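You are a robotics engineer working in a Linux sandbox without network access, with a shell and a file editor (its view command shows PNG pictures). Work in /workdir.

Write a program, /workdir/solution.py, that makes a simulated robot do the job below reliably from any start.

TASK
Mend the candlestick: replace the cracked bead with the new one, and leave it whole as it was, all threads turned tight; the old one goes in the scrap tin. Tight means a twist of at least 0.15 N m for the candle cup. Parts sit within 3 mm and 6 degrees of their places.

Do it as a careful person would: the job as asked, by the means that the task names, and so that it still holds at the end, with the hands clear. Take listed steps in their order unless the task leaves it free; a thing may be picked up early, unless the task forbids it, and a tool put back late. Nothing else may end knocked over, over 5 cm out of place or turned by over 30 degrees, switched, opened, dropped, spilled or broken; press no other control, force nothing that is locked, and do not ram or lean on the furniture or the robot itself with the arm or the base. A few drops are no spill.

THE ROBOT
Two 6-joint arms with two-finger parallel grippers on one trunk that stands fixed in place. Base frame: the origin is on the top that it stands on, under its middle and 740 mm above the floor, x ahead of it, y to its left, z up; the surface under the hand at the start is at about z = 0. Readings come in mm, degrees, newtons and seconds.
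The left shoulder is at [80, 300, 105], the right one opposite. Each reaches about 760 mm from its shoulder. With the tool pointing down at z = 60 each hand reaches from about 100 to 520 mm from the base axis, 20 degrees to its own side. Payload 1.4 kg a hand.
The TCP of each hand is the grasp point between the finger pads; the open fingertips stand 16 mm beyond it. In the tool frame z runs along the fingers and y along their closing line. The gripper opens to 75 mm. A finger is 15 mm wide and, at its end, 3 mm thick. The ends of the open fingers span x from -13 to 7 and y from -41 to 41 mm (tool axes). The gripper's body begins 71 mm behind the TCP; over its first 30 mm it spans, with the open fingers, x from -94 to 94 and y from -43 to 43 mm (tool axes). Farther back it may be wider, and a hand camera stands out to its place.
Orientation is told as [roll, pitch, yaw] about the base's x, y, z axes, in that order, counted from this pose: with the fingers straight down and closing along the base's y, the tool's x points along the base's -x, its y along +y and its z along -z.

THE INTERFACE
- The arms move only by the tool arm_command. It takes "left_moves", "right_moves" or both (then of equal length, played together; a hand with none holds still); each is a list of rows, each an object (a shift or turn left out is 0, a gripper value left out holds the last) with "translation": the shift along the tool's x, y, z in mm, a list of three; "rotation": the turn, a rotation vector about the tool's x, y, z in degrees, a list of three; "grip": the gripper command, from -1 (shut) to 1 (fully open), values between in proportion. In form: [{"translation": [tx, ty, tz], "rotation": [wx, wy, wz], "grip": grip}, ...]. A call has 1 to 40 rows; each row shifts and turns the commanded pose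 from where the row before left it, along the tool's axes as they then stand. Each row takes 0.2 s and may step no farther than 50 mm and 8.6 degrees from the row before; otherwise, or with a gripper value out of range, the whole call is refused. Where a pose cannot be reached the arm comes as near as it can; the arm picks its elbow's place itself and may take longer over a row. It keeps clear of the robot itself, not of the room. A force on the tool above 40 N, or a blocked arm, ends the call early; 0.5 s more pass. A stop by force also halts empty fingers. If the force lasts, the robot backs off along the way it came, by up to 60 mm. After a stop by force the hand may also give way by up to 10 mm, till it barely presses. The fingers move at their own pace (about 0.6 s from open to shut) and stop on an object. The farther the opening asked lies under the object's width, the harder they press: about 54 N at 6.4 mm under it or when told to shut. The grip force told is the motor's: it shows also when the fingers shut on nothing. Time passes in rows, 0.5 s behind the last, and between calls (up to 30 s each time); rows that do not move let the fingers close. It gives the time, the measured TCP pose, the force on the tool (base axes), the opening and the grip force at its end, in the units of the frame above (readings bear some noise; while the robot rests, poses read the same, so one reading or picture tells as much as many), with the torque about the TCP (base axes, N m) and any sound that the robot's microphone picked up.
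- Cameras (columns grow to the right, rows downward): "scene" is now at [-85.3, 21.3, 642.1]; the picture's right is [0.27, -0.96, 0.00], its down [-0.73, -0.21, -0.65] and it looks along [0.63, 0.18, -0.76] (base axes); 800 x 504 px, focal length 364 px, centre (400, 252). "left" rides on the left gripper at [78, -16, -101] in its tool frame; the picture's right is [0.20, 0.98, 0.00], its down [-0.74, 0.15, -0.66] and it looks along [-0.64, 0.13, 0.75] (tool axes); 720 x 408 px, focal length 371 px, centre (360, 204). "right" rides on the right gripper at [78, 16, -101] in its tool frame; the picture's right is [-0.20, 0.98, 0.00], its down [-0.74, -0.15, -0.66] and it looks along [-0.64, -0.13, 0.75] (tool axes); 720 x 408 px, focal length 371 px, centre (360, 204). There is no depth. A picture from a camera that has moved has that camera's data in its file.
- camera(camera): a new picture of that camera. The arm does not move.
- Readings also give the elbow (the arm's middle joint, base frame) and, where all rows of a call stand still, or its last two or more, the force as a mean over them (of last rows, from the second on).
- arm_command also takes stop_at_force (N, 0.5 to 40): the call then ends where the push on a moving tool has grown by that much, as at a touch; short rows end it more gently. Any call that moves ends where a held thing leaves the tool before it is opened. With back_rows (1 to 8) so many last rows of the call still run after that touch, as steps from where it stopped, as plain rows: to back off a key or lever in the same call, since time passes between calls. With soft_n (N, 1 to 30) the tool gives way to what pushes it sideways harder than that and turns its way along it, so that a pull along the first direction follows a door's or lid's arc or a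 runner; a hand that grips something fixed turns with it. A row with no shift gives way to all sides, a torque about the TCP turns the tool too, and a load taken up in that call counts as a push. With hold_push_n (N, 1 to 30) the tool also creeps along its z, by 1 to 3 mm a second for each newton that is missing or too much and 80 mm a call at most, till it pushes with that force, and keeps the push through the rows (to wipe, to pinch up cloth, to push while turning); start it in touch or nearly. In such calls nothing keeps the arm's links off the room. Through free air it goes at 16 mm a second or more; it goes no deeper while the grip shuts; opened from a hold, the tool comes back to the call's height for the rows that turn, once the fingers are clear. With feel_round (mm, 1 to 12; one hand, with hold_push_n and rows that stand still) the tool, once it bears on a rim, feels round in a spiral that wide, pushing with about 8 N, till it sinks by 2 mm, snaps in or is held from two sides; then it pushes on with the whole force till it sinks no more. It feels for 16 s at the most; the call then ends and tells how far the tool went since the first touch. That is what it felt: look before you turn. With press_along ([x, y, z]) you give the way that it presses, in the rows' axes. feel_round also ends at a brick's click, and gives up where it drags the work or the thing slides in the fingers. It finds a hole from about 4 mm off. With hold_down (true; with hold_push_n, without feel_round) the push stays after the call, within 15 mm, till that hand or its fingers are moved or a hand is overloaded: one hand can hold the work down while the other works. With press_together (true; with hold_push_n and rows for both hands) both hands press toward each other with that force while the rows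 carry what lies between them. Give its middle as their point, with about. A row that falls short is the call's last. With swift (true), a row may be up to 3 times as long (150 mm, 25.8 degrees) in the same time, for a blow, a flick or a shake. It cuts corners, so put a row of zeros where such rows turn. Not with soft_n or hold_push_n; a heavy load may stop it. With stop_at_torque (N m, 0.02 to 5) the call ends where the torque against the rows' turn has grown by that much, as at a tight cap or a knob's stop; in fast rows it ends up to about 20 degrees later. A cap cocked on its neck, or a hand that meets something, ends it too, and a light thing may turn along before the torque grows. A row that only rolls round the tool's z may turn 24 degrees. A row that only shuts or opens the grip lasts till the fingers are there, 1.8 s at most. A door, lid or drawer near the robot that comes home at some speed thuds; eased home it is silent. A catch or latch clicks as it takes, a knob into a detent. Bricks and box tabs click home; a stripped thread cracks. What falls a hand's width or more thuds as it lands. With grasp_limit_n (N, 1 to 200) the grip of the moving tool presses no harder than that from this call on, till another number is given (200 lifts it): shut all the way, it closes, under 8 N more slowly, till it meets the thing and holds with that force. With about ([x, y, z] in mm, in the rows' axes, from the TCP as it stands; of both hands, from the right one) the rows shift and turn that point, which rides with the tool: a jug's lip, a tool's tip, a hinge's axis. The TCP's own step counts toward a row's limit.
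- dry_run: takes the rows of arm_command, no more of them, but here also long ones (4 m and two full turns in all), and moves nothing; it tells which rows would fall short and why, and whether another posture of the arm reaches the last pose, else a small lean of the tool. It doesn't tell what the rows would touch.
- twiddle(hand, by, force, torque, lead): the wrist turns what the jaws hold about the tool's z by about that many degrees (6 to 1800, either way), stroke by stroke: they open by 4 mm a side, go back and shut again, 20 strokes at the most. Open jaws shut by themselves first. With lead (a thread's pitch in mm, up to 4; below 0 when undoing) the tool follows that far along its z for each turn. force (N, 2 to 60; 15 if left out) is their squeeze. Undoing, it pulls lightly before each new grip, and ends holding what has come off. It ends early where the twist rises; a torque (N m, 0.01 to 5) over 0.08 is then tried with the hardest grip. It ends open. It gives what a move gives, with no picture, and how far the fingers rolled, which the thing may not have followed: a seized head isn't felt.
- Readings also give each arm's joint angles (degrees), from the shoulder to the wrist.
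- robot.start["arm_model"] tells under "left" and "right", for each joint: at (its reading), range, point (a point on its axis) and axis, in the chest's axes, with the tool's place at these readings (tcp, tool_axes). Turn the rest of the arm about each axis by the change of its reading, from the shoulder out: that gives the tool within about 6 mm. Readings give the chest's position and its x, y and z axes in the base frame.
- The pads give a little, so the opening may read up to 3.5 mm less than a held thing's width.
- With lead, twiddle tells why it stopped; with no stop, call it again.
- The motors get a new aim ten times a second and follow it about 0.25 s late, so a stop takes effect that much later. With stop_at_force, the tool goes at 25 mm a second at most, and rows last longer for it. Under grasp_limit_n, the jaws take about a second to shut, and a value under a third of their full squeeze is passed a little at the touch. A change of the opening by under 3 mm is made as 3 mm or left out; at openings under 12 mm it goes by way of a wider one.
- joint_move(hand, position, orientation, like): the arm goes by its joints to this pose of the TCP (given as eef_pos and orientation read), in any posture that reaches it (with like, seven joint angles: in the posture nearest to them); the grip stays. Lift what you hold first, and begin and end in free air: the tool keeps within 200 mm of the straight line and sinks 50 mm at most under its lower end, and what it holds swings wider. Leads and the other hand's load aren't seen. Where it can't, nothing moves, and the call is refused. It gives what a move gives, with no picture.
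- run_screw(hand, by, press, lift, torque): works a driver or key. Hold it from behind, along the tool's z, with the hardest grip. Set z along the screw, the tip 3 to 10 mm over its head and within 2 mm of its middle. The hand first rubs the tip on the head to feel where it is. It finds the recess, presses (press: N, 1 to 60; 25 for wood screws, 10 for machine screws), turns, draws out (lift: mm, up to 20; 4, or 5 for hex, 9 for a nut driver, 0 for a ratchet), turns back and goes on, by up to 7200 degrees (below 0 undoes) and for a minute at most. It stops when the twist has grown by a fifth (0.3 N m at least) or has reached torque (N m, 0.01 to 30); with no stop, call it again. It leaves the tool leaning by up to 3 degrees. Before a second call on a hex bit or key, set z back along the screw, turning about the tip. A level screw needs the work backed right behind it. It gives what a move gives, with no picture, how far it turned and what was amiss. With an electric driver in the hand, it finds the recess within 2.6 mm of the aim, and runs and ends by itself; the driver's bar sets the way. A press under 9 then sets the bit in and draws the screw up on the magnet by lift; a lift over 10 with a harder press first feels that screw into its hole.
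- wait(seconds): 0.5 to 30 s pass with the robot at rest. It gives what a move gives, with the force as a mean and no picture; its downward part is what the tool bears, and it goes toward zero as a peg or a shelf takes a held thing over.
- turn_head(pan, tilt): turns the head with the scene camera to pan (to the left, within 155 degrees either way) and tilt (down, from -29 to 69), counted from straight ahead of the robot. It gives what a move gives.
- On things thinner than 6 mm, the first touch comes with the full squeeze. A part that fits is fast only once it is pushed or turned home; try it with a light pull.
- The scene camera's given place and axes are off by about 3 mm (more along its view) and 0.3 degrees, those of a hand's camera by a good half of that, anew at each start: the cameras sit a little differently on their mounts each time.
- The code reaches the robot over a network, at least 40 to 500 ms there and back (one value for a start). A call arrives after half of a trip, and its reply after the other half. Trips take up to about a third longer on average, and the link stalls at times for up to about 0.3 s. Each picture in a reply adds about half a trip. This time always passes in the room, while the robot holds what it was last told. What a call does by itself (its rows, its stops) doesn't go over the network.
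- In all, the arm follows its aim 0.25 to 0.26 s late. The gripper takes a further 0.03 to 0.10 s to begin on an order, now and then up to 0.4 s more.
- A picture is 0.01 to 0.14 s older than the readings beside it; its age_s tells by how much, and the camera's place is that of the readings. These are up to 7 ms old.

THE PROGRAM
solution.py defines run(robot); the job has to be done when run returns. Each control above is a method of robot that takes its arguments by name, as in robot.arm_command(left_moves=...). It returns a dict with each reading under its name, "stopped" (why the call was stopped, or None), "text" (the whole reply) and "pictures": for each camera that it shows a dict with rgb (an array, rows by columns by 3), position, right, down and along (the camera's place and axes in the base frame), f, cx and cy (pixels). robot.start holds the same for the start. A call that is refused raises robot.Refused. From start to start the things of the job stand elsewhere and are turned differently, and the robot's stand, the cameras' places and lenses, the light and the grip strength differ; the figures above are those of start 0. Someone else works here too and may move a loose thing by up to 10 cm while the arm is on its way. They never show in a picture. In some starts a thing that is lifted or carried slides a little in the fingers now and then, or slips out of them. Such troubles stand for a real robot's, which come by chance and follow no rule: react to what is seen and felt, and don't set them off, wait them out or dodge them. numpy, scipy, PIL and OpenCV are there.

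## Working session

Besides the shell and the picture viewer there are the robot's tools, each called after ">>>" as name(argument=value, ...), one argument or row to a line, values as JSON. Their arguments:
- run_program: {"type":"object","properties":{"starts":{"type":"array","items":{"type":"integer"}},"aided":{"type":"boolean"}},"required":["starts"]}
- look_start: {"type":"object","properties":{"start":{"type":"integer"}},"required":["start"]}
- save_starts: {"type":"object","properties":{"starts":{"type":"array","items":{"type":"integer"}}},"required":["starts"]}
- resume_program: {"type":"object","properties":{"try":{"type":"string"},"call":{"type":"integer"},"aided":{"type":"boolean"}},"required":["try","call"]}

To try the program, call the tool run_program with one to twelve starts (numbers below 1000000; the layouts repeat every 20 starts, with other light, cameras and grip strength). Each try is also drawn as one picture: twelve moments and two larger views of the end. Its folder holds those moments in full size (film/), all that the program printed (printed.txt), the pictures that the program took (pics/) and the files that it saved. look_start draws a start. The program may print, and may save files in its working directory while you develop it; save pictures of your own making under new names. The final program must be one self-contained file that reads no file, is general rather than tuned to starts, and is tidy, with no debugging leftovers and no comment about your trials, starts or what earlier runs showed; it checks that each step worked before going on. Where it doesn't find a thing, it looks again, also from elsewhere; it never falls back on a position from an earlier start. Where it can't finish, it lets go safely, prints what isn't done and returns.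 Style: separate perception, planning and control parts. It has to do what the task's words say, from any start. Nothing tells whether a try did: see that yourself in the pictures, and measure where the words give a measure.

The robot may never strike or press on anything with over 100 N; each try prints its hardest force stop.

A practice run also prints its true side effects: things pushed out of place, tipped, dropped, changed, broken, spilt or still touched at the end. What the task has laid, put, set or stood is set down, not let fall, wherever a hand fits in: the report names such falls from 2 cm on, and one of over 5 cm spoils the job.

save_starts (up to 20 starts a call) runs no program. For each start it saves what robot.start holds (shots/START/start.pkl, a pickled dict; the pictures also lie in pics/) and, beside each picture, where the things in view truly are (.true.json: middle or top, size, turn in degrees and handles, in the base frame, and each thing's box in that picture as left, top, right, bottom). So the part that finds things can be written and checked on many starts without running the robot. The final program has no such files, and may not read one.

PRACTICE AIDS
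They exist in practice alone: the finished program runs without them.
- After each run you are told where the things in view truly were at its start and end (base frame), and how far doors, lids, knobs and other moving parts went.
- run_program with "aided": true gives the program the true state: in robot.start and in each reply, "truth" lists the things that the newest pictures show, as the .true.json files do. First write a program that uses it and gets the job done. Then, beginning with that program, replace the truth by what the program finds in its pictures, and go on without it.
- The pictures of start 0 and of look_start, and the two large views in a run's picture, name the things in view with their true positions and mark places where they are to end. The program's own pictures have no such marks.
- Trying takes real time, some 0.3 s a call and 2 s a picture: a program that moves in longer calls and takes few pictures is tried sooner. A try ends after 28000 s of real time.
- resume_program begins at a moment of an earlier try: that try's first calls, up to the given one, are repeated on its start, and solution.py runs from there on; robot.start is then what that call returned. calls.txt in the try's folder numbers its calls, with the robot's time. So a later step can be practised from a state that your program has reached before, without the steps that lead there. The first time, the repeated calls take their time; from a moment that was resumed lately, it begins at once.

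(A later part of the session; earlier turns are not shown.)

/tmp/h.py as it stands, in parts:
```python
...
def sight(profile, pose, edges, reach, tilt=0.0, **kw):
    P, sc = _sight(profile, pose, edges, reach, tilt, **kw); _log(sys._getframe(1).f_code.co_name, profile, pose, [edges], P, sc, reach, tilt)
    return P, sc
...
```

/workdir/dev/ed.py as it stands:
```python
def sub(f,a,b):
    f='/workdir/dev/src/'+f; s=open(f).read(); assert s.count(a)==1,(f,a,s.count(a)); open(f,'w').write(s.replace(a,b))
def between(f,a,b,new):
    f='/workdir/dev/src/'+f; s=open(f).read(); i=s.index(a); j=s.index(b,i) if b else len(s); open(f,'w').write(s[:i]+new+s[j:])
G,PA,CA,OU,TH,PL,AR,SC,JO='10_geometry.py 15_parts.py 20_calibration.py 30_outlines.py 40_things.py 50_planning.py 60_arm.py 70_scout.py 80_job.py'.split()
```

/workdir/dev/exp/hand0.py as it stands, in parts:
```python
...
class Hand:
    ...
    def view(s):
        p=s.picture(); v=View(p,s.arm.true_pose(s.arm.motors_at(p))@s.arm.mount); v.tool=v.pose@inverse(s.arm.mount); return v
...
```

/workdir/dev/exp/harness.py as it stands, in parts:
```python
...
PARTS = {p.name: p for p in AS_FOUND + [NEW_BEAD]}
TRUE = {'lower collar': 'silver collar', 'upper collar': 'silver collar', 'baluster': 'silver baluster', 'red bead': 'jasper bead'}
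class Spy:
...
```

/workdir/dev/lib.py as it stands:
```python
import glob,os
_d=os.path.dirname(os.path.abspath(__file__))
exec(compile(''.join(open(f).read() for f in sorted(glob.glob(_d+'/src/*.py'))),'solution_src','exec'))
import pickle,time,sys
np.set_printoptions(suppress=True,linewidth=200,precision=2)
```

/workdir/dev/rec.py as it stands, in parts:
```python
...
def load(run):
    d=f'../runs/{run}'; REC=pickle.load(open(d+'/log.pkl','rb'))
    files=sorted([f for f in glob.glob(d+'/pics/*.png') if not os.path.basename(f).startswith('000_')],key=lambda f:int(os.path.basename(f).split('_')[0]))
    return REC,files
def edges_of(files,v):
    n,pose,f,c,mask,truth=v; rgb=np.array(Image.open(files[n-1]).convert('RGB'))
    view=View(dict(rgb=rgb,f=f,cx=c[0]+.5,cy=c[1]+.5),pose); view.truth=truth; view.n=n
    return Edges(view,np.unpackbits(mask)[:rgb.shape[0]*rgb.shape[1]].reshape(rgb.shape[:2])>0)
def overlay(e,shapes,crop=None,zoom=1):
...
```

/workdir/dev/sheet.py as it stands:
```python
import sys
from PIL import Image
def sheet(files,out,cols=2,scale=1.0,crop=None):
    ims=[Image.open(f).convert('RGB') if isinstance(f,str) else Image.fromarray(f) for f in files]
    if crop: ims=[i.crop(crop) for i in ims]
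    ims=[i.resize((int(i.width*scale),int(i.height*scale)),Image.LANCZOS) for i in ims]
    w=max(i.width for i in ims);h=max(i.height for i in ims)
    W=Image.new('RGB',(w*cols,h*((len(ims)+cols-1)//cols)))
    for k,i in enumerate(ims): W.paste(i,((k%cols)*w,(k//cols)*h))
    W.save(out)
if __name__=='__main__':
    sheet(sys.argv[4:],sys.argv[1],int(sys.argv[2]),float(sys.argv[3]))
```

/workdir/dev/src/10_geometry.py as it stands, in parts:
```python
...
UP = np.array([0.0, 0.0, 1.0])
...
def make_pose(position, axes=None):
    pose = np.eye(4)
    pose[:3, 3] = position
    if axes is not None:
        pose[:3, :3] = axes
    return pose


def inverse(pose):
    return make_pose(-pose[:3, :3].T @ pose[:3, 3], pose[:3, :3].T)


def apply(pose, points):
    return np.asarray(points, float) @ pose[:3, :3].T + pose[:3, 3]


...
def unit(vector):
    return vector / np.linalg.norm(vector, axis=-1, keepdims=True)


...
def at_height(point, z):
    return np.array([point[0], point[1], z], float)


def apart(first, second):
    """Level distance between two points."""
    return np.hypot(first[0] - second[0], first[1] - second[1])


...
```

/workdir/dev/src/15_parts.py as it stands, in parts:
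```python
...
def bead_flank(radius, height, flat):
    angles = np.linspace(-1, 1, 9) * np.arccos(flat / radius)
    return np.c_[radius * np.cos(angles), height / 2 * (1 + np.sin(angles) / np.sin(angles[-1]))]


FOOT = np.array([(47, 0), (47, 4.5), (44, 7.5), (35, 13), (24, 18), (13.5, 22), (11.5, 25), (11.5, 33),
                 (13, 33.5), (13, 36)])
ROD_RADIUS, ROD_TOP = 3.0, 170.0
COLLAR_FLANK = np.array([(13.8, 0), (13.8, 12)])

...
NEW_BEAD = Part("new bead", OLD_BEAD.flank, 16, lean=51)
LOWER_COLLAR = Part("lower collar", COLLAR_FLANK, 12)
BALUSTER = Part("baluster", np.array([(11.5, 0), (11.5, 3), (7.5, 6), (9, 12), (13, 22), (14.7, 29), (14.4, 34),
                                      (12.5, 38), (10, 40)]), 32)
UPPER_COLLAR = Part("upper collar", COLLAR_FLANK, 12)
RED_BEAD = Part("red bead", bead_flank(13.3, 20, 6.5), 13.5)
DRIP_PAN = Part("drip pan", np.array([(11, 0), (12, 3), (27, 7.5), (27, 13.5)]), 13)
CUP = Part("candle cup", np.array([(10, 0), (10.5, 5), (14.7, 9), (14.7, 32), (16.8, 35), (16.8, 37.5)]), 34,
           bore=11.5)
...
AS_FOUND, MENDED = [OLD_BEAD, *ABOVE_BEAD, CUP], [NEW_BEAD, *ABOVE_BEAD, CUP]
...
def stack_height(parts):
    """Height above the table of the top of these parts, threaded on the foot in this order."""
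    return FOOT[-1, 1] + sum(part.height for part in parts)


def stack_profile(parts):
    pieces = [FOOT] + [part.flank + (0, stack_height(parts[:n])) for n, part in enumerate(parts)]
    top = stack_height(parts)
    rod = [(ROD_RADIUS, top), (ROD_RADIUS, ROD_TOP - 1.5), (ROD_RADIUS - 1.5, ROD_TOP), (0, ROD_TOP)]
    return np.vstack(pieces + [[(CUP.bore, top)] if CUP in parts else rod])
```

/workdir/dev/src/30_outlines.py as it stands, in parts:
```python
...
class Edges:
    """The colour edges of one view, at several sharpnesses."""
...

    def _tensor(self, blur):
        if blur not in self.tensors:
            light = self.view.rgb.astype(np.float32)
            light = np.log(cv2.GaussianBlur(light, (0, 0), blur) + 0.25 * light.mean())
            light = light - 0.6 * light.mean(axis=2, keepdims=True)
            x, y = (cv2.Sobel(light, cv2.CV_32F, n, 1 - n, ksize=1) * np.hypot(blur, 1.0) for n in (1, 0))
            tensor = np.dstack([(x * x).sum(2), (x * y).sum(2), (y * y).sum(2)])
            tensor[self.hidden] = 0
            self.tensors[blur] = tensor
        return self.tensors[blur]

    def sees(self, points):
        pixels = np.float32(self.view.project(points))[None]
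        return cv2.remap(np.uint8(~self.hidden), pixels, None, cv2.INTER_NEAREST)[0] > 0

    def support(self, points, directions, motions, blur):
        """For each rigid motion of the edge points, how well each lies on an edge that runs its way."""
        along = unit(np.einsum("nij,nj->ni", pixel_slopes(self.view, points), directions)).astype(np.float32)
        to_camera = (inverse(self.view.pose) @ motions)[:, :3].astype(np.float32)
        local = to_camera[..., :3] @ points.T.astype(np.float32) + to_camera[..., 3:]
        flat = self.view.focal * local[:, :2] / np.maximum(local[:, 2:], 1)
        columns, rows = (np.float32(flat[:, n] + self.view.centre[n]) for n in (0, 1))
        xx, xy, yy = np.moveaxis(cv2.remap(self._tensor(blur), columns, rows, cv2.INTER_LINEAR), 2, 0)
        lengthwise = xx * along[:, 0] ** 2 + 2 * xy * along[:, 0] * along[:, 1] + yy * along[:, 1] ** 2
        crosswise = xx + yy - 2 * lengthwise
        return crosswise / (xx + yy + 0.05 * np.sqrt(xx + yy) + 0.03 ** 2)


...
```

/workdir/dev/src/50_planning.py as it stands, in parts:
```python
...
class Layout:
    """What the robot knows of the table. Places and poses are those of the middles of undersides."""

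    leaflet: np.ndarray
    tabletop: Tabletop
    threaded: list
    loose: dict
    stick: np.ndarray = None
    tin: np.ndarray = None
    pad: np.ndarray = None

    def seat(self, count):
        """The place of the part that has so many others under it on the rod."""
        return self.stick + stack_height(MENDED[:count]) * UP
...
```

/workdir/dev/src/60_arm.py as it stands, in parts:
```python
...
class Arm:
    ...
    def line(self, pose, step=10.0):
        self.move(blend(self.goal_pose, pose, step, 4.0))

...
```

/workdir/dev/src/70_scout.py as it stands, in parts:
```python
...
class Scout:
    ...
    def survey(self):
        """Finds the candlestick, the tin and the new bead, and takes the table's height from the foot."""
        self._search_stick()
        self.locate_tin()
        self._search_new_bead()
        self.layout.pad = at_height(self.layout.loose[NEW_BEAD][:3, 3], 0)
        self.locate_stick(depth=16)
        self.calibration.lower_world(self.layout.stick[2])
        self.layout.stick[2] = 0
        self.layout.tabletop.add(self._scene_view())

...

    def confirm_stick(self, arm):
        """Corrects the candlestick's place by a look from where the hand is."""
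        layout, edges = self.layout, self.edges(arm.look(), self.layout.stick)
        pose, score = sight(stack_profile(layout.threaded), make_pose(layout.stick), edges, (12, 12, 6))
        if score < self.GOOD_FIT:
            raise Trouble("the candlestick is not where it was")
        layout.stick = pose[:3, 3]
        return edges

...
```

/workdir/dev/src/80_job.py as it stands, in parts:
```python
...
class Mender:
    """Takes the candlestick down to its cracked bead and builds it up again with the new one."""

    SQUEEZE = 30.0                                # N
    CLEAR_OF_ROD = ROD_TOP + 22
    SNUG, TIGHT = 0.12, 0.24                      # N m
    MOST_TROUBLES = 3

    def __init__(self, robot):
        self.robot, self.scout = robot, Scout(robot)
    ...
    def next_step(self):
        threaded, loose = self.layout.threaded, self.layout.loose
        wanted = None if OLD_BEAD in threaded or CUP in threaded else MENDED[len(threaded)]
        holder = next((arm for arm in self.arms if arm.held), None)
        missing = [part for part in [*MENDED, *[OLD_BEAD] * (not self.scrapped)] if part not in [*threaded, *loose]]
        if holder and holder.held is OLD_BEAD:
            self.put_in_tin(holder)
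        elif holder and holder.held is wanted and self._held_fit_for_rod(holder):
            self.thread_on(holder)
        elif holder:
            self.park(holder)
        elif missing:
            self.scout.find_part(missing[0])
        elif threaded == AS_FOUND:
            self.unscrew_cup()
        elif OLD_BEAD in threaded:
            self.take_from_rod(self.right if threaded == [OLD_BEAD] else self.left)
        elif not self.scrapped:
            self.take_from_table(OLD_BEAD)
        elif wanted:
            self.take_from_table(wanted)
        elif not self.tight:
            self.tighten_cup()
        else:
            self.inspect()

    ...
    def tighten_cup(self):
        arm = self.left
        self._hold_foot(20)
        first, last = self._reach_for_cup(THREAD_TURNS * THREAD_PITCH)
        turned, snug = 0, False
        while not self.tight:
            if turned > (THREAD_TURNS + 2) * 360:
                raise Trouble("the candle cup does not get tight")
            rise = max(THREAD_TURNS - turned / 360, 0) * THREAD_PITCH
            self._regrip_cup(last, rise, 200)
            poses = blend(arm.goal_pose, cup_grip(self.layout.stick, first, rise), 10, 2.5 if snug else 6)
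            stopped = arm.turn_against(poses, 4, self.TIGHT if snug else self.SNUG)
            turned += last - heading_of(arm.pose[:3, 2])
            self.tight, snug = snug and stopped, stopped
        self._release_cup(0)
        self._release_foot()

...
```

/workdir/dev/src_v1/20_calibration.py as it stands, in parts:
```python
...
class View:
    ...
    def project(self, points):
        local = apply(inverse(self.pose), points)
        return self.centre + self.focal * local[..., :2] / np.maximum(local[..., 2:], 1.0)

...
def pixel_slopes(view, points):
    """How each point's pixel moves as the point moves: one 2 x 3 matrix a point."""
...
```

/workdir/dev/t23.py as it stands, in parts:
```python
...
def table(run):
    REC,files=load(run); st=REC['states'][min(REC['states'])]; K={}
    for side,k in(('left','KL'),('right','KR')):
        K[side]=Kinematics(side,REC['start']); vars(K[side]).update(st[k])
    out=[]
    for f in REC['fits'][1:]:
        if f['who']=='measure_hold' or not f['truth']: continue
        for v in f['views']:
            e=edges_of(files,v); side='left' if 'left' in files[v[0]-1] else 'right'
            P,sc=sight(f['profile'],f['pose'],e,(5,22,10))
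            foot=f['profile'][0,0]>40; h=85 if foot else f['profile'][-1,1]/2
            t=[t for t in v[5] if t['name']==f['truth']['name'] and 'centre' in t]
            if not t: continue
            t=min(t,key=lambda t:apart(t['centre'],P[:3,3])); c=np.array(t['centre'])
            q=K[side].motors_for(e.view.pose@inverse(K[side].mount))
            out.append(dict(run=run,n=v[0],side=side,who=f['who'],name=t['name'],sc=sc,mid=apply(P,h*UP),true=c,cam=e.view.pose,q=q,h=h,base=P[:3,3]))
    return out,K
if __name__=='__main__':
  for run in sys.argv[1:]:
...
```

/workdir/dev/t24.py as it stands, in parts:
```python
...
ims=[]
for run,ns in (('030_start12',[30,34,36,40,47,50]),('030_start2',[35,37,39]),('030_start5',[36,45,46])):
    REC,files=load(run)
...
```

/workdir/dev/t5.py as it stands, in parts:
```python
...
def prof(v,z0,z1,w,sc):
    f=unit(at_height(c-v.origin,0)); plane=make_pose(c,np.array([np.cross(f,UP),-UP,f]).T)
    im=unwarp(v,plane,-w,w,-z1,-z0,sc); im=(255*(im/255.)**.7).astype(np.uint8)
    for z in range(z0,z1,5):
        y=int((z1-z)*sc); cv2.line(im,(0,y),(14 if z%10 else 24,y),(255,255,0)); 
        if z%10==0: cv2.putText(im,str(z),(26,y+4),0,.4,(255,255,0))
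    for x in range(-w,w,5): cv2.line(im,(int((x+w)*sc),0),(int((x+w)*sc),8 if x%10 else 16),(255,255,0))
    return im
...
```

View /tmp/a.png

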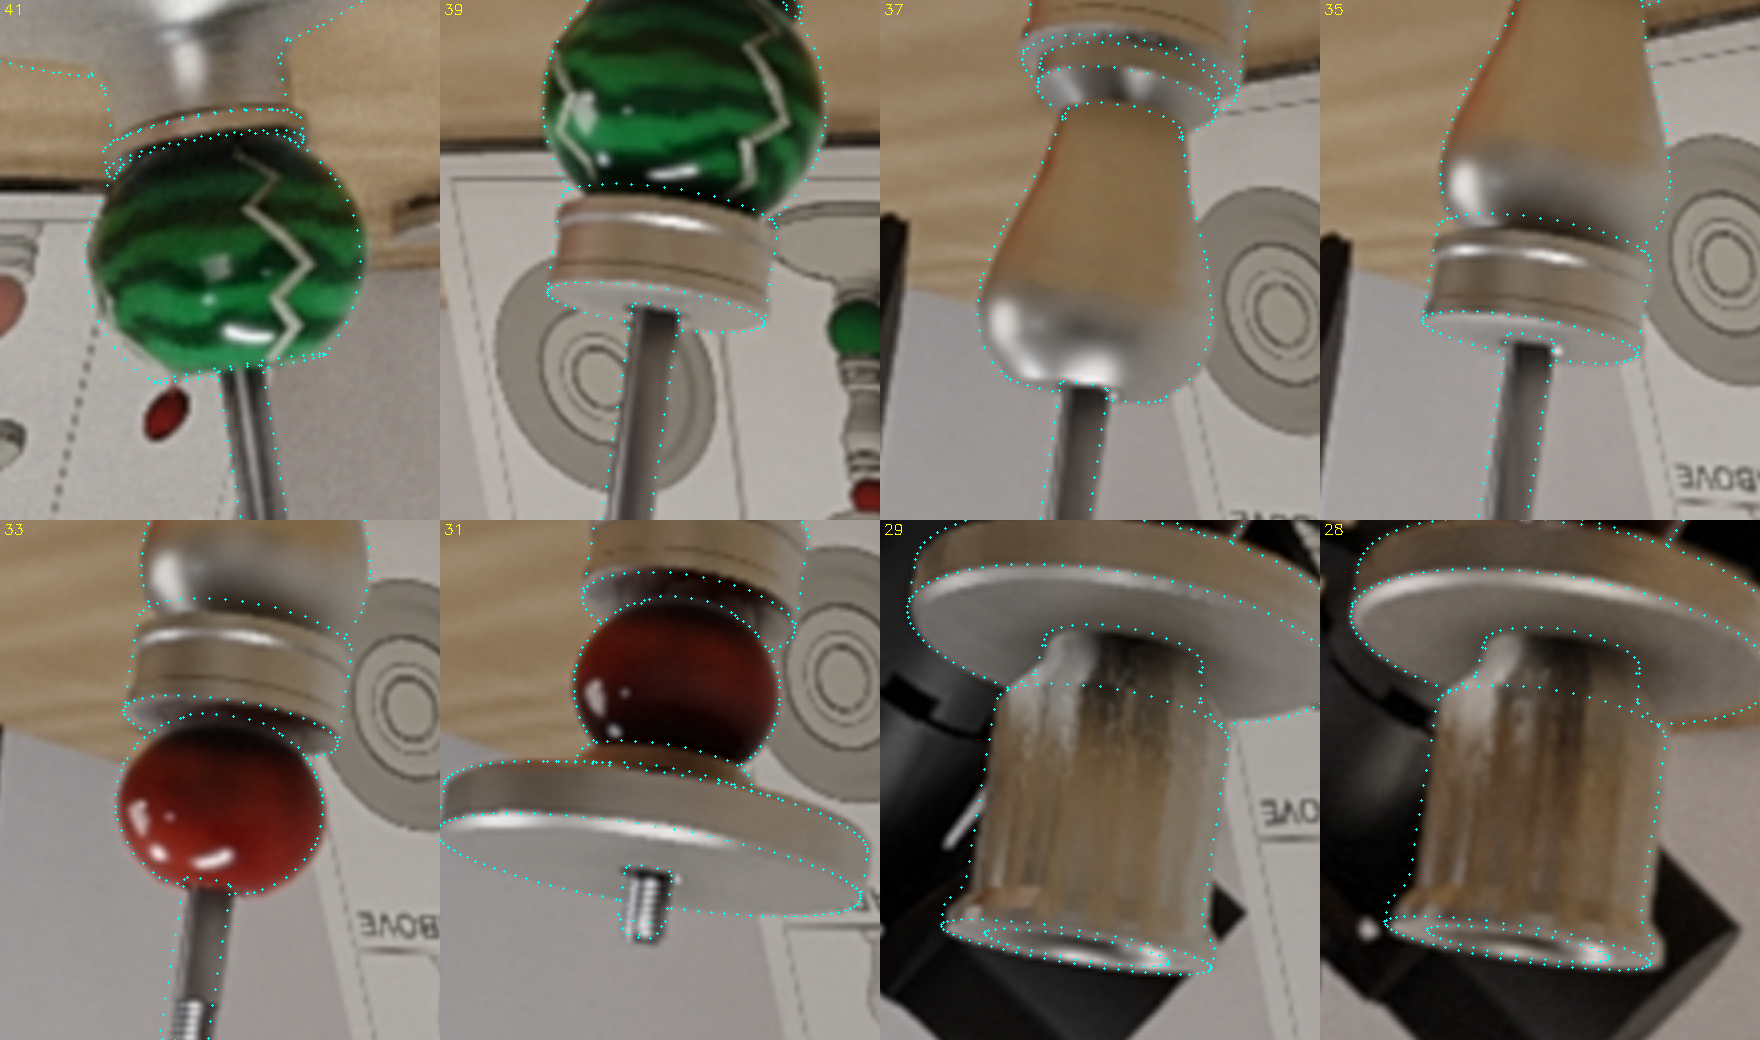

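```bash
cd /workdir/dev; cat > t25.py <<'E'
from rec import *
import lib, collections
from multiprocessing import Pool
def dataset(runs):
    D=[]
    for run in runs:
        REC,files=load(run); rows=[]
        for f in REC['fits'][1:]:
            if f['who']=='measure_hold' or not f['truth']: continue
            for v in f['views']:
                t=[t for t in v[5] if t['name']==f['truth']['name'] and 'centre' in t]
                if not t: continue
                t=min(t,key=lambda t:apart(t['centre'],f['pose'][:3,3])); foot=f['profile'][0,0]>40
                rows.append(dict(run=run,v=v,files=files,name=t['name'],true=at_height(t['centre'],t['foot_top_z'][0]),pose=f['pose'],threaded=f['threaded'],who=f['who'],foot=foot,n=v[0],side='left' if 'left' in files[v[0]-1] else 'right'))
        off=np.median([r['pose'][:3,3]-r['true'] for r in rows if r['foot'] and r['side']=='left' and r['who']=='confirm_stick'][:6],axis=0)
        for r in rows: r['ref']=r['true']+off
        D+=[r for r in rows if not(r['foot'] and r['n']>46)]
    return D
NAME={'new bead':'NEW_BEAD','silver collar':'LOWER_COLLAR','silver baluster':'BALUSTER','jasper bead':'RED_BEAD','drip pan':'DRIP_PAN','candle cup':'CUP','cracked bead':'OLD_BEAD'}
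def profile_of(r): 
    P={p.name:p for p in lib.AS_FOUND+[lib.NEW_BEAD]}
    return stack_profile([P[n] for n in r['threaded']]) if r['foot'] else getattr(lib,NAME[r['name']]).profile
def one(r):
    e=edges_of(r['files'],r['v']); e=lib.Edges(e.view,e.hidden); prof=profile_of(r)
    P,sc=sight(prof,make_pose(r['ref']+[3,-2,1]),e,(12,15,9)); h=85 if r['foot'] else prof[-1,1]/2
    return (np.linalg.norm(P[:3,3]+h*UP-e.view.origin)-np.linalg.norm(r['ref']+h*UP-e.view.origin),sc,P)
def evaluate(D,label=''):
    with Pool(2) as p: res=p.map(one,D)
    by=collections.defaultdict(list)
    for r,x in zip(D,res): by[r['name']].append(x[:2])
    print(label)
    for n,v in by.items(): v=np.array(v); print(f"  {n:17s} n {len(v):2d} depth {np.median(v[:,0]):5.1f} sd {v[:,0].std():4.1f} score {v[:,1].min():.2f} {np.median(v[:,1]):.2f}", v[:,0].round().astype(int) if len(v)<25 else '')
    return res
RUNS=['030_start12','030_start2','030_start5','030_start3']
def variant(win=2.2,floor=0.03,log=False,soft=0.0):
    def _tensor(self,blur):
        if blur not in self.tensors:
            light=cv2.GaussianBlur(self.view.rgb.astype(np.float32),(0,0),blur)
            level=cv2.GaussianBlur(light.mean(axis=2),(0,0),3)+0.25*light.mean()
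            if log: light=np.log(light+0.25*light.mean()); level=level*0+1
            light=light-0.6*light.mean(axis=2,keepdims=True)
            x,y=(cv2.Sobel(light,cv2.CV_32F,n,1-n,ksize=1)*np.hypot(blur,1.0) for n in(1,0))
            t=np.dstack([(x*x).sum(2),(x*y).sum(2),(y*y).sum(2)])/level[...,None]**2
            k=2*int(round(win*np.hypot(blur,.6)))+1
            near=cv2.dilate(t[...,0]+t[...,2],cv2.getStructuringElement(cv2.MORPH_ELLIPSE,(k,k)))
            t/=(near+0.05*np.sqrt(near)+floor**2)[...,None]; t[self.hidden]=0; self.tensors[blur]=t
        return self.tensors[blur]
    def support(self,points,directions,motions,blur):
        along=unit(np.einsum("nij,nj->ni",pixel_slopes(self.view,points),directions)).astype(np.float32)
        to_camera=(inverse(self.view.pose)@motions)[:,:3].astype(np.float32)
        local=to_camera[...,:3]@points.T.astype(np.float32)+to_camera[...,3:]
        flat=self.view.focal*local[:,:2]/np.maximum(local[:,2:],1)
        columns,rows=(np.float32(flat[:,n]+self.view.centre[n]) for n in(0,1))
        xx,xy,yy=np.moveaxis(cv2.remap(self._tensor(blur),columns,rows,cv2.INTER_LINEAR),2,0)
        return xx+yy-2*(xx*along[:,0]**2+2*xy*along[:,0]*along[:,1]+yy*along[:,1]**2)
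    lib.Edges._tensor=_tensor; lib.Edges.support=support
if __name__=='__main__':
    cv2.setNumThreads(0); D=dataset(RUNS); evaluate(D,'old')
    for kw in (dict(),dict(win=1.2),dict(log=True)): variant(**kw); evaluate(D,str(kw))
E
time OMP_NUM_THREADS=1 python t25.py
```

```text
old
  candlestick foot  n 32 depth   0.8 sd  2.3 score 0.42 0.51 
  candle cup        n  4 depth  -7.0 sd  0.7 score 0.46 0.49 [-7 -7 -8 -6]
  drip pan          n  4 depth  -1.3 sd  0.6 score 0.69 0.70 [-1 -2 -1 -1]
  jasper bead       n  4 depth   9.2 sd  2.8 score 0.70 0.72 [ 9 10  3 10]
  silver collar     n 11 depth  -6.6 sd 10.0 score 0.47 0.57 [ -8 -12 -11  -7 -10   8  -7  13  11  13  -8]
  silver baluster   n  5 depth  -2.0 sd  5.5 score 0.45 0.61 [-1 -2 -3 -2 12]
  new bead          n 22 depth  11.1 sd  8.0 score 0.53 0.63 [ -6  -5   9   9   5  12  15  12   8  14  11   8  14 -11  -5  16  -3  14  12  12  14  11]
{}
  candlestick foot  n 32 depth   1.5 sd  2.7 score 0.25 0.31 
  candle cup        n  4 depth  -6.4 sd  1.3 score 0.28 0.30 [-6 -5 -9 -6]
  drip pan          n  4 depth  -2.8 sd  0.5 score 0.52 0.53 [-2 -3 -3 -3]
  jasper bead       n  4 depth   2.3 sd  7.5 score 0.32 0.44 [  6   8  -1 -11]
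  silver collar     n 11 depth  -8.5 sd  2.4 score 0.31 0.43 [ -8 -10 -10  -9 -10  -2  -8 -11  -9  -9  -8]
  silver baluster   n  5 depth  -2.3 sd  1.6 score 0.36 0.37 [ 1 -2 -3 -3 -2]
  new bead          n 22 depth   2.9 sd 10.1 score 0.30 0.40 [ -3   2   9   8  -6 -10  18 -12  -7  18 -10   7  10 -11  16   0   4  11  12 -11  -8  11]
{'win': 1.2}
  candlestick foot  n 32 depth   1.2 sd  2.8 score 0.29 0.35 
  candle cup        n  4 depth  -6.7 sd  1.2 score 0.33 0.35 [-8 -6 -8 -6]
  drip pan          n  4 depth  -2.8 sd  0.5 score 0.56 0.57 [-2 -3 -3 -3]
  jasper bead       n  4 depth   2.0 sd  6.7 score 0.34 0.49 [ 6  8 -2 -9]
  silver collar     n 11 depth  -7.9 sd  2.1 score 0.34 0.48 [ -8 -10  -8  -9 -10  -2  -7  -8  -8  -7  -8]
  silver baluster   n  5 depth  -2.8 sd  2.1 score 0.31 0.47 [-2 -3 -3 -3 -8]
  new bead          n 22 depth   4.9 sd  9.7 score 0.35 0.44 [ -3   2   9   8  -7  -9  17 -12   7  16  -8   7  11 -11  16   0   3  11  12 -10  -8  11]
{'log': True}
  candlestick foot  n 32 depth   1.4 sd  3.2 score 0.25 0.31 
  candle cup        n  4 depth  -7.0 sd  2.0 score 0.27 0.29 [-9 -4 -9 -6]
  drip pan          n  4 depth  -3.4 sd  0.6 score 0.51 0.53 [-3 -4 -4 -3]
  jasper bead       n  4 depth   9.3 sd  2.0 score 0.48 0.50 [11 11  6  8]
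  silver collar     n 11 depth  -7.2 sd  8.8 score 0.23 0.43 [ -7 -10 -10  -9 -10  -7  -7  11  14   8  -7]
  silver baluster   n  5 depth  -2.0 sd  4.8 score 0.26 0.36 [ 3 -2 -3 -3 10]
  new bead          n 22 depth  -2.1 sd  8.2 score 0.30 0.37 [ -5  -3  11  -3  -3  -3  18   1  -1  15  -5  -1  14  -7 -12   2   0  12  -8  -7  -4  11]
real	0m58.131s
user	1m43.800s
sys	0m6.489s
```

```bash
cd /workdir/dev; cat > t26.py <<'E'
from rec import *
ims=[]
for run in sys.argv[1:]:
    REC,files=load(run); F=[f for f in REC['fits'] if f['who']=='measure_hold']
    for a,b in zip(F[::2],F[1::2]):
        e=edges_of(files,a['views'][0]); ims.append(overlay(e,[(a['profile'],a['pose'],(0,255,255)),(b['profile'],b['pose'],(255,255,0))],(a['pose'][:3,3]+[0,0,160],220,240),2))
sheet(ims,'/tmp/a.png',4,1)
E
python t26.py 030_start5 030_start3
```

```text
(no output)
```

View /tmp/a.png

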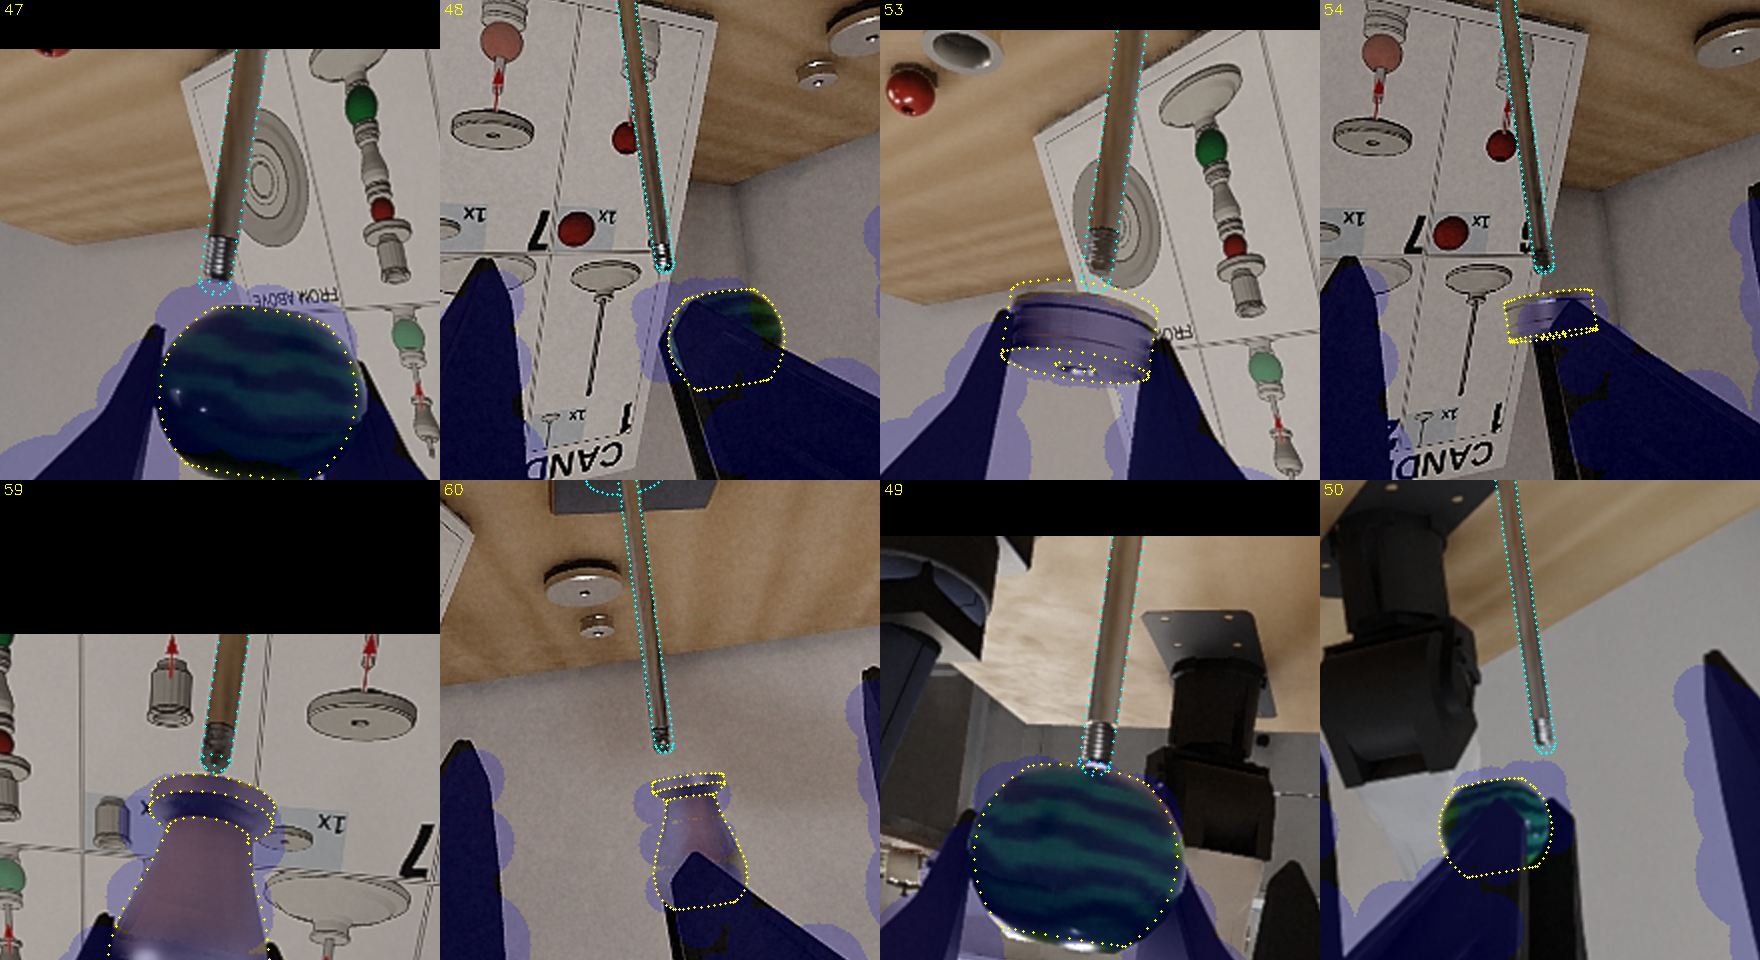

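```bash
cd /workdir/dev; cat > t27.py <<'E'
# mean radial edge map of the stack's silhouette, in (radius, height) coordinates
from t25 import *
variant(win=1.5); cv2.setNumThreads(0)
D=[r for r in dataset(RUNS) if r['foot']]
res=evaluate(D)
Z=np.arange(20,202,0.25); R=np.arange(0,30,0.1); acc=np.zeros((len(Z),len(R))); cnt=np.zeros_like(acc)+1e-6; accrod=acc.copy(); cntrod=cnt.copy()
for r,(d,sc,P) in zip(D,res):
    e=edges_of(r['files'],r['v']); eye=apply(inverse(P),e.view.origin); prof=profile_of(r); top=stack_height([p for p in AS_FOUND if p.name in r['threaded']])
    T=e._tensor(0.8); en=T[...,0]+T[...,2]; dist=np.hypot(*eye[:2]); b=np.arctan2(eye[1],eye[0])
    dip=np.degrees(np.arctan2(eye[2]-Z,dist)); w=(np.abs(dip)<17)[:,None]
    for s in(-1,1):
        a=b+s*np.arccos(R/dist); pts=np.dstack([np.broadcast_to(R*np.cos(a),acc.shape),np.broadcast_to(R*np.sin(a),acc.shape),np.broadcast_to(Z[:,None],acc.shape)])
        px=np.float32(e.view.project(apply(P,pts))); ok=(cv2.remap(np.uint8(~e.hidden),px,None,cv2.INTER_NEAREST)>0)&w
        v=cv2.remap(en,px,None,cv2.INTER_LINEAR); lo=ok&(Z[:,None]<=top+1); hi=ok&(Z[:,None]>top+3)
        acc+=v*lo; cnt+=lo; accrod+=v*hi; cntrod+=hi
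m=np.clip(acc/cnt*330,0,255).astype(np.uint8); im=cv2.cvtColor(cv2.resize(m,None,fx=1.2,fy=3),cv2.COLOR_GRAY2RGB)
p=stack_profile(AS_FOUND)
for x in range(0,30,5): cv2.line(im,(x*12,0),(x*12,9999),(0,0,120),1)
for z in range(20,200,10): cv2.line(im,(0,(z-20)*12),(360,(z-20)*12),(0,0,120),1); cv2.putText(im,str(z),(2,(z-20)*12+12),0,.4,(255,255,0))
cv2.polylines(im,[np.int32(np.c_[p[:,0]*12,(p[:,1]-20)*12])],False,(255,0,0),1)
sheet([im[i*546:(i+1)*546+0] for i in range(4)],'/tmp/a.png',4,1.2)
rod=accrod/cntrod
for z in(100,130,150,158,162,165,168,169): row=rod[int((z-20)*4)][:60]; print(z,R[row.argmax()],row.max().round(2))
col=rod[:,:15].mean(axis=1); print([(z,round(c,2)) for z,c in zip(Z,col) if 167<z<172][::2])
E
OMP_NUM_THREADS=1 python t27.py
```

```text
  candlestick foot  n 32 depth   1.5 sd  2.7 score 0.25 0.31 
100 2.8000000000000003 0.47
130 1.1 0.48
150 3.0 0.45
158 1.0 0.45
162 0.9 0.42
165 0.9 0.44
168 1.0 0.46
169 1.2000000000000002 0.46
[(np.float64(167.25), np.float64(0.42)), (np.float64(167.75), np.float64(0.4)), (np.float64(168.25), np.float64(0.4)), (np.float64(168.75), np.float64(0.39)), (np.float64(169.25), np.float64(0.38)), (np.float64(169.75), np.float64(0.38)), (np.float64(170.25), np.float64(0.34)), (np.float64(170.75), np.float64(0.28)), (np.float64(171.25), np.float64(0.28)), (np.float64(171.75), np.float64(0.21))]
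```

View /tmp/a.png

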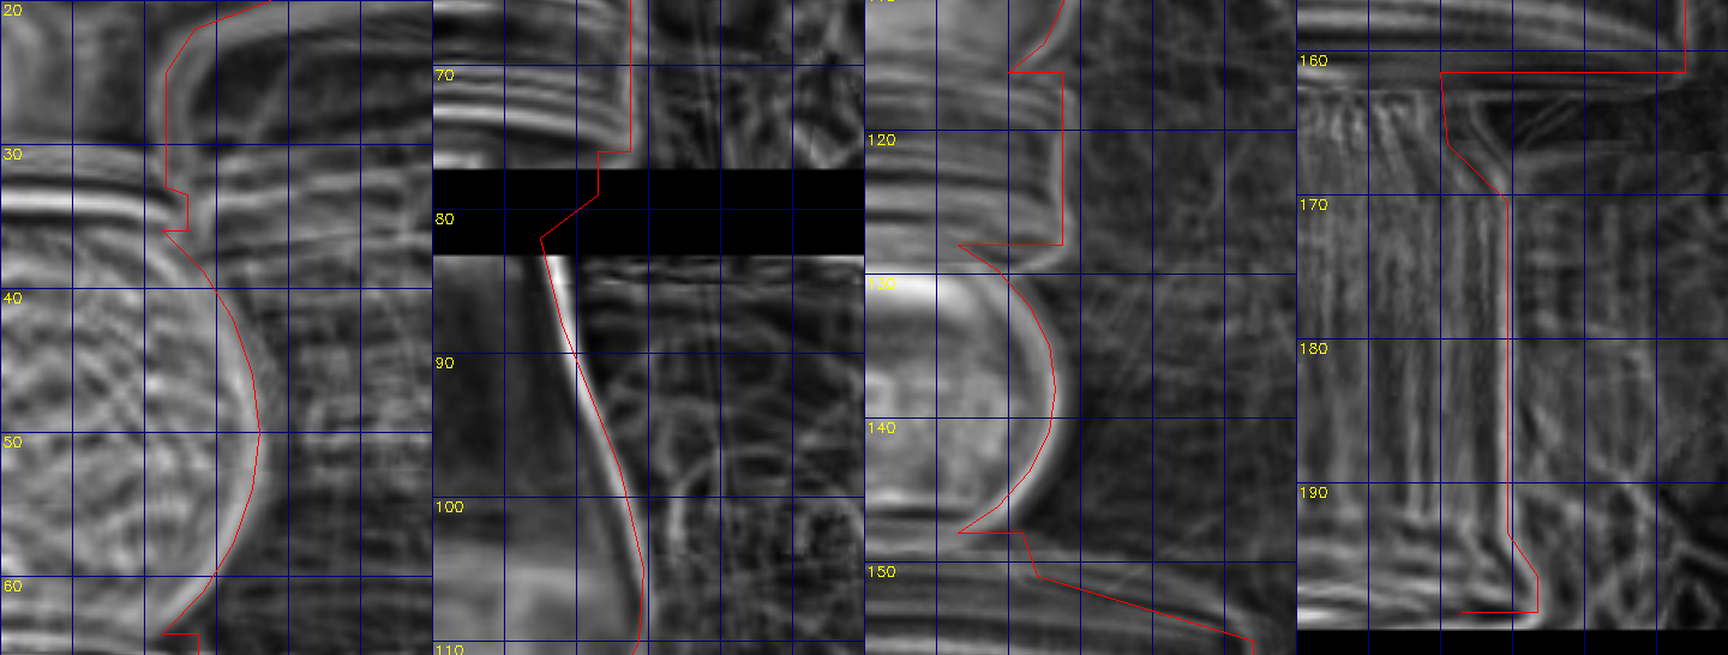

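```bash
cd /workdir/dev; cat > /tmp/e.py <<'E'
from ed import *
between(OU,'''    def _tensor(self, blur):''','''    def sees(''','''    def _tensor(self, blur):
        """For each pixel xx, xy and yy of the colour's slope, scaled to about 1 on the crest of an edge."""
        if blur not in self.tensors:
            colour = cv2.GaussianBlur(self.view.rgb.astype(np.float32), (0, 0), blur)
            grey = colour.mean(axis=2, keepdims=True)
            x, y = (cv2.Sobel(colour - 0.6 * grey, cv2.CV_32F, n, 1 - n, ksize=1) * np.hypot(blur, 1.0)
                    / (grey + 0.25 * grey.mean()) for n in (1, 0))
            tensor = np.dstack([(x * x).sum(2), (x * y).sum(2), (y * y).sum(2)])
            strength = tensor[..., 0] + tensor[..., 2]
            strength = (strength + cv2.dilate(strength, np.ones((2 * round(blur) + 1,) * 2))) / 2
            tensor /= (strength + 0.05 * np.sqrt(strength) + 0.03 ** 2)[..., None]
            tensor[self.hidden] = 0
            self.tensors[blur] = tensor
        return self.tensors[blur]

''')
sub(OU,'''        lengthwise = xx * along[:, 0] ** 2 + 2 * xy * along[:, 0] * along[:, 1] + yy * along[:, 1] ** 2
        crosswise = xx + yy - 2 * lengthwise
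        return crosswise / (xx + yy + 0.05 * np.sqrt(xx + yy) + 0.03 ** 2)
''','''        lengthwise = xx * along[:, 0] ** 2 + 2 * xy * along[:, 0] * along[:, 1] + yy * along[:, 1] ** 2
        return xx + yy - 2 * lengthwise
''')
sub(PA,"(13.5, 22), (11.5, 25), (11.5, 33),\n                 (13, 33.5), (13, 36)])","(14, 22.5), (12, 25), (12, 33),\n                 (13.5, 33.5), (13.5, 36)])")
sub(PA,"[(13.8, 0), (13.8, 12)]","[(14, 0), (14, 12)]")
sub(PA,"(7.5, 6), (9, 12), (13, 22), (14.7, 29), (14.4, 34),","(8, 6), (9.2, 12), (13, 22), (14.9, 29), (14.5, 34),")
sub(PA,"bead_flank(13.3, 20, 6.5)","bead_flank(13.6, 20, 7.0)")
sub(PA,"[(10, 0), (10.5, 5), (14.7, 9), (14.7, 32), (16.8, 35), (16.8, 37.5)]","[(11, 0), (11.5, 3), (14.8, 7.5), (14.8, 32), (17, 35), (17, 37.5)]")
E
PYTHONPATH=. python /tmp/e.py
cat > t28.py <<'E'
from t25 import *
cv2.setNumThreads(0); D=dataset(RUNS); evaluate(D,'new')
def neg(r):
    e=edges_of(r['files'],r['v']); prof=profile_of(r); ray=unit(at_height(r['ref']-e.view.origin,0)); lat=np.cross(UP,ray)
    reach=(12,12,6) if r['foot'] else (10,0,8)
    return [sight(prof,make_pose(r['ref']+d),e,reach)[1] for d in(0*lat,35*lat,-35*lat,40*ray,-40*ray)]
with Pool(2) as p: N=np.array(p.map(neg,D))
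for n in sorted({r['name'] for r in D}):
    m=N[[r['name']==n for r in D]]; print(n,'pos min',m[:,0].min().round(2),'neg max',m[:,1:].max(axis=0).round(2))
E
OMP_NUM_THREADS=1 python t28.py; python - <<'E'
from rec import *
import json
sheet([f for f in load('030_start2')[1][-2:]],'/tmp/a.png',2,1)
E
```

```text
new
  candlestick foot  n 32 depth   1.2 sd  1.9 score 0.29 0.38 
  candle cup        n  4 depth  10.9 sd  4.1 score 0.31 0.34 [10  3 12 14]
  drip pan          n  4 depth  -3.2 sd  0.4 score 0.57 0.58 [-3 -4 -4 -3]
  jasper bead       n  4 depth  -3.6 sd  6.5 score 0.34 0.39 [10 -5 -2 -6]
  silver collar     n 11 depth  -6.6 sd  4.1 score 0.34 0.49 [-4 -9 -7 -7 -7  7 -6 -7 -7 -6 -5]
  silver baluster   n  5 depth  -2.1 sd  0.2 score 0.40 0.47 [-2 -2 -2 -2 -2]
  new bead          n 22 depth   6.0 sd  8.6 score 0.38 0.48 [ -5  -1  10   6  -6  -8  17  -8   7  12  -7   7  12 -11  16   1   0   7   6  11  -7  13]
candle cup pos min 0.37 neg max [0.11 0.12 0.11 0.19]
candlestick foot pos min 0.3 neg max [0.11 0.13 0.32 0.21]
drip pan pos min 0.5 neg max [0.12 0.12 0.19 0.22]
jasper bead pos min 0.36 neg max [0.16 0.11 0.26 0.17]
new bead pos min 0.37 neg max [0.21 0.24 0.38 0.22]
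silver baluster pos min 0.36 neg max [0.1  0.07 0.18 0.07]
silver collar pos min 0.36 neg max [0.16 0.17 0.24 0.21]
```

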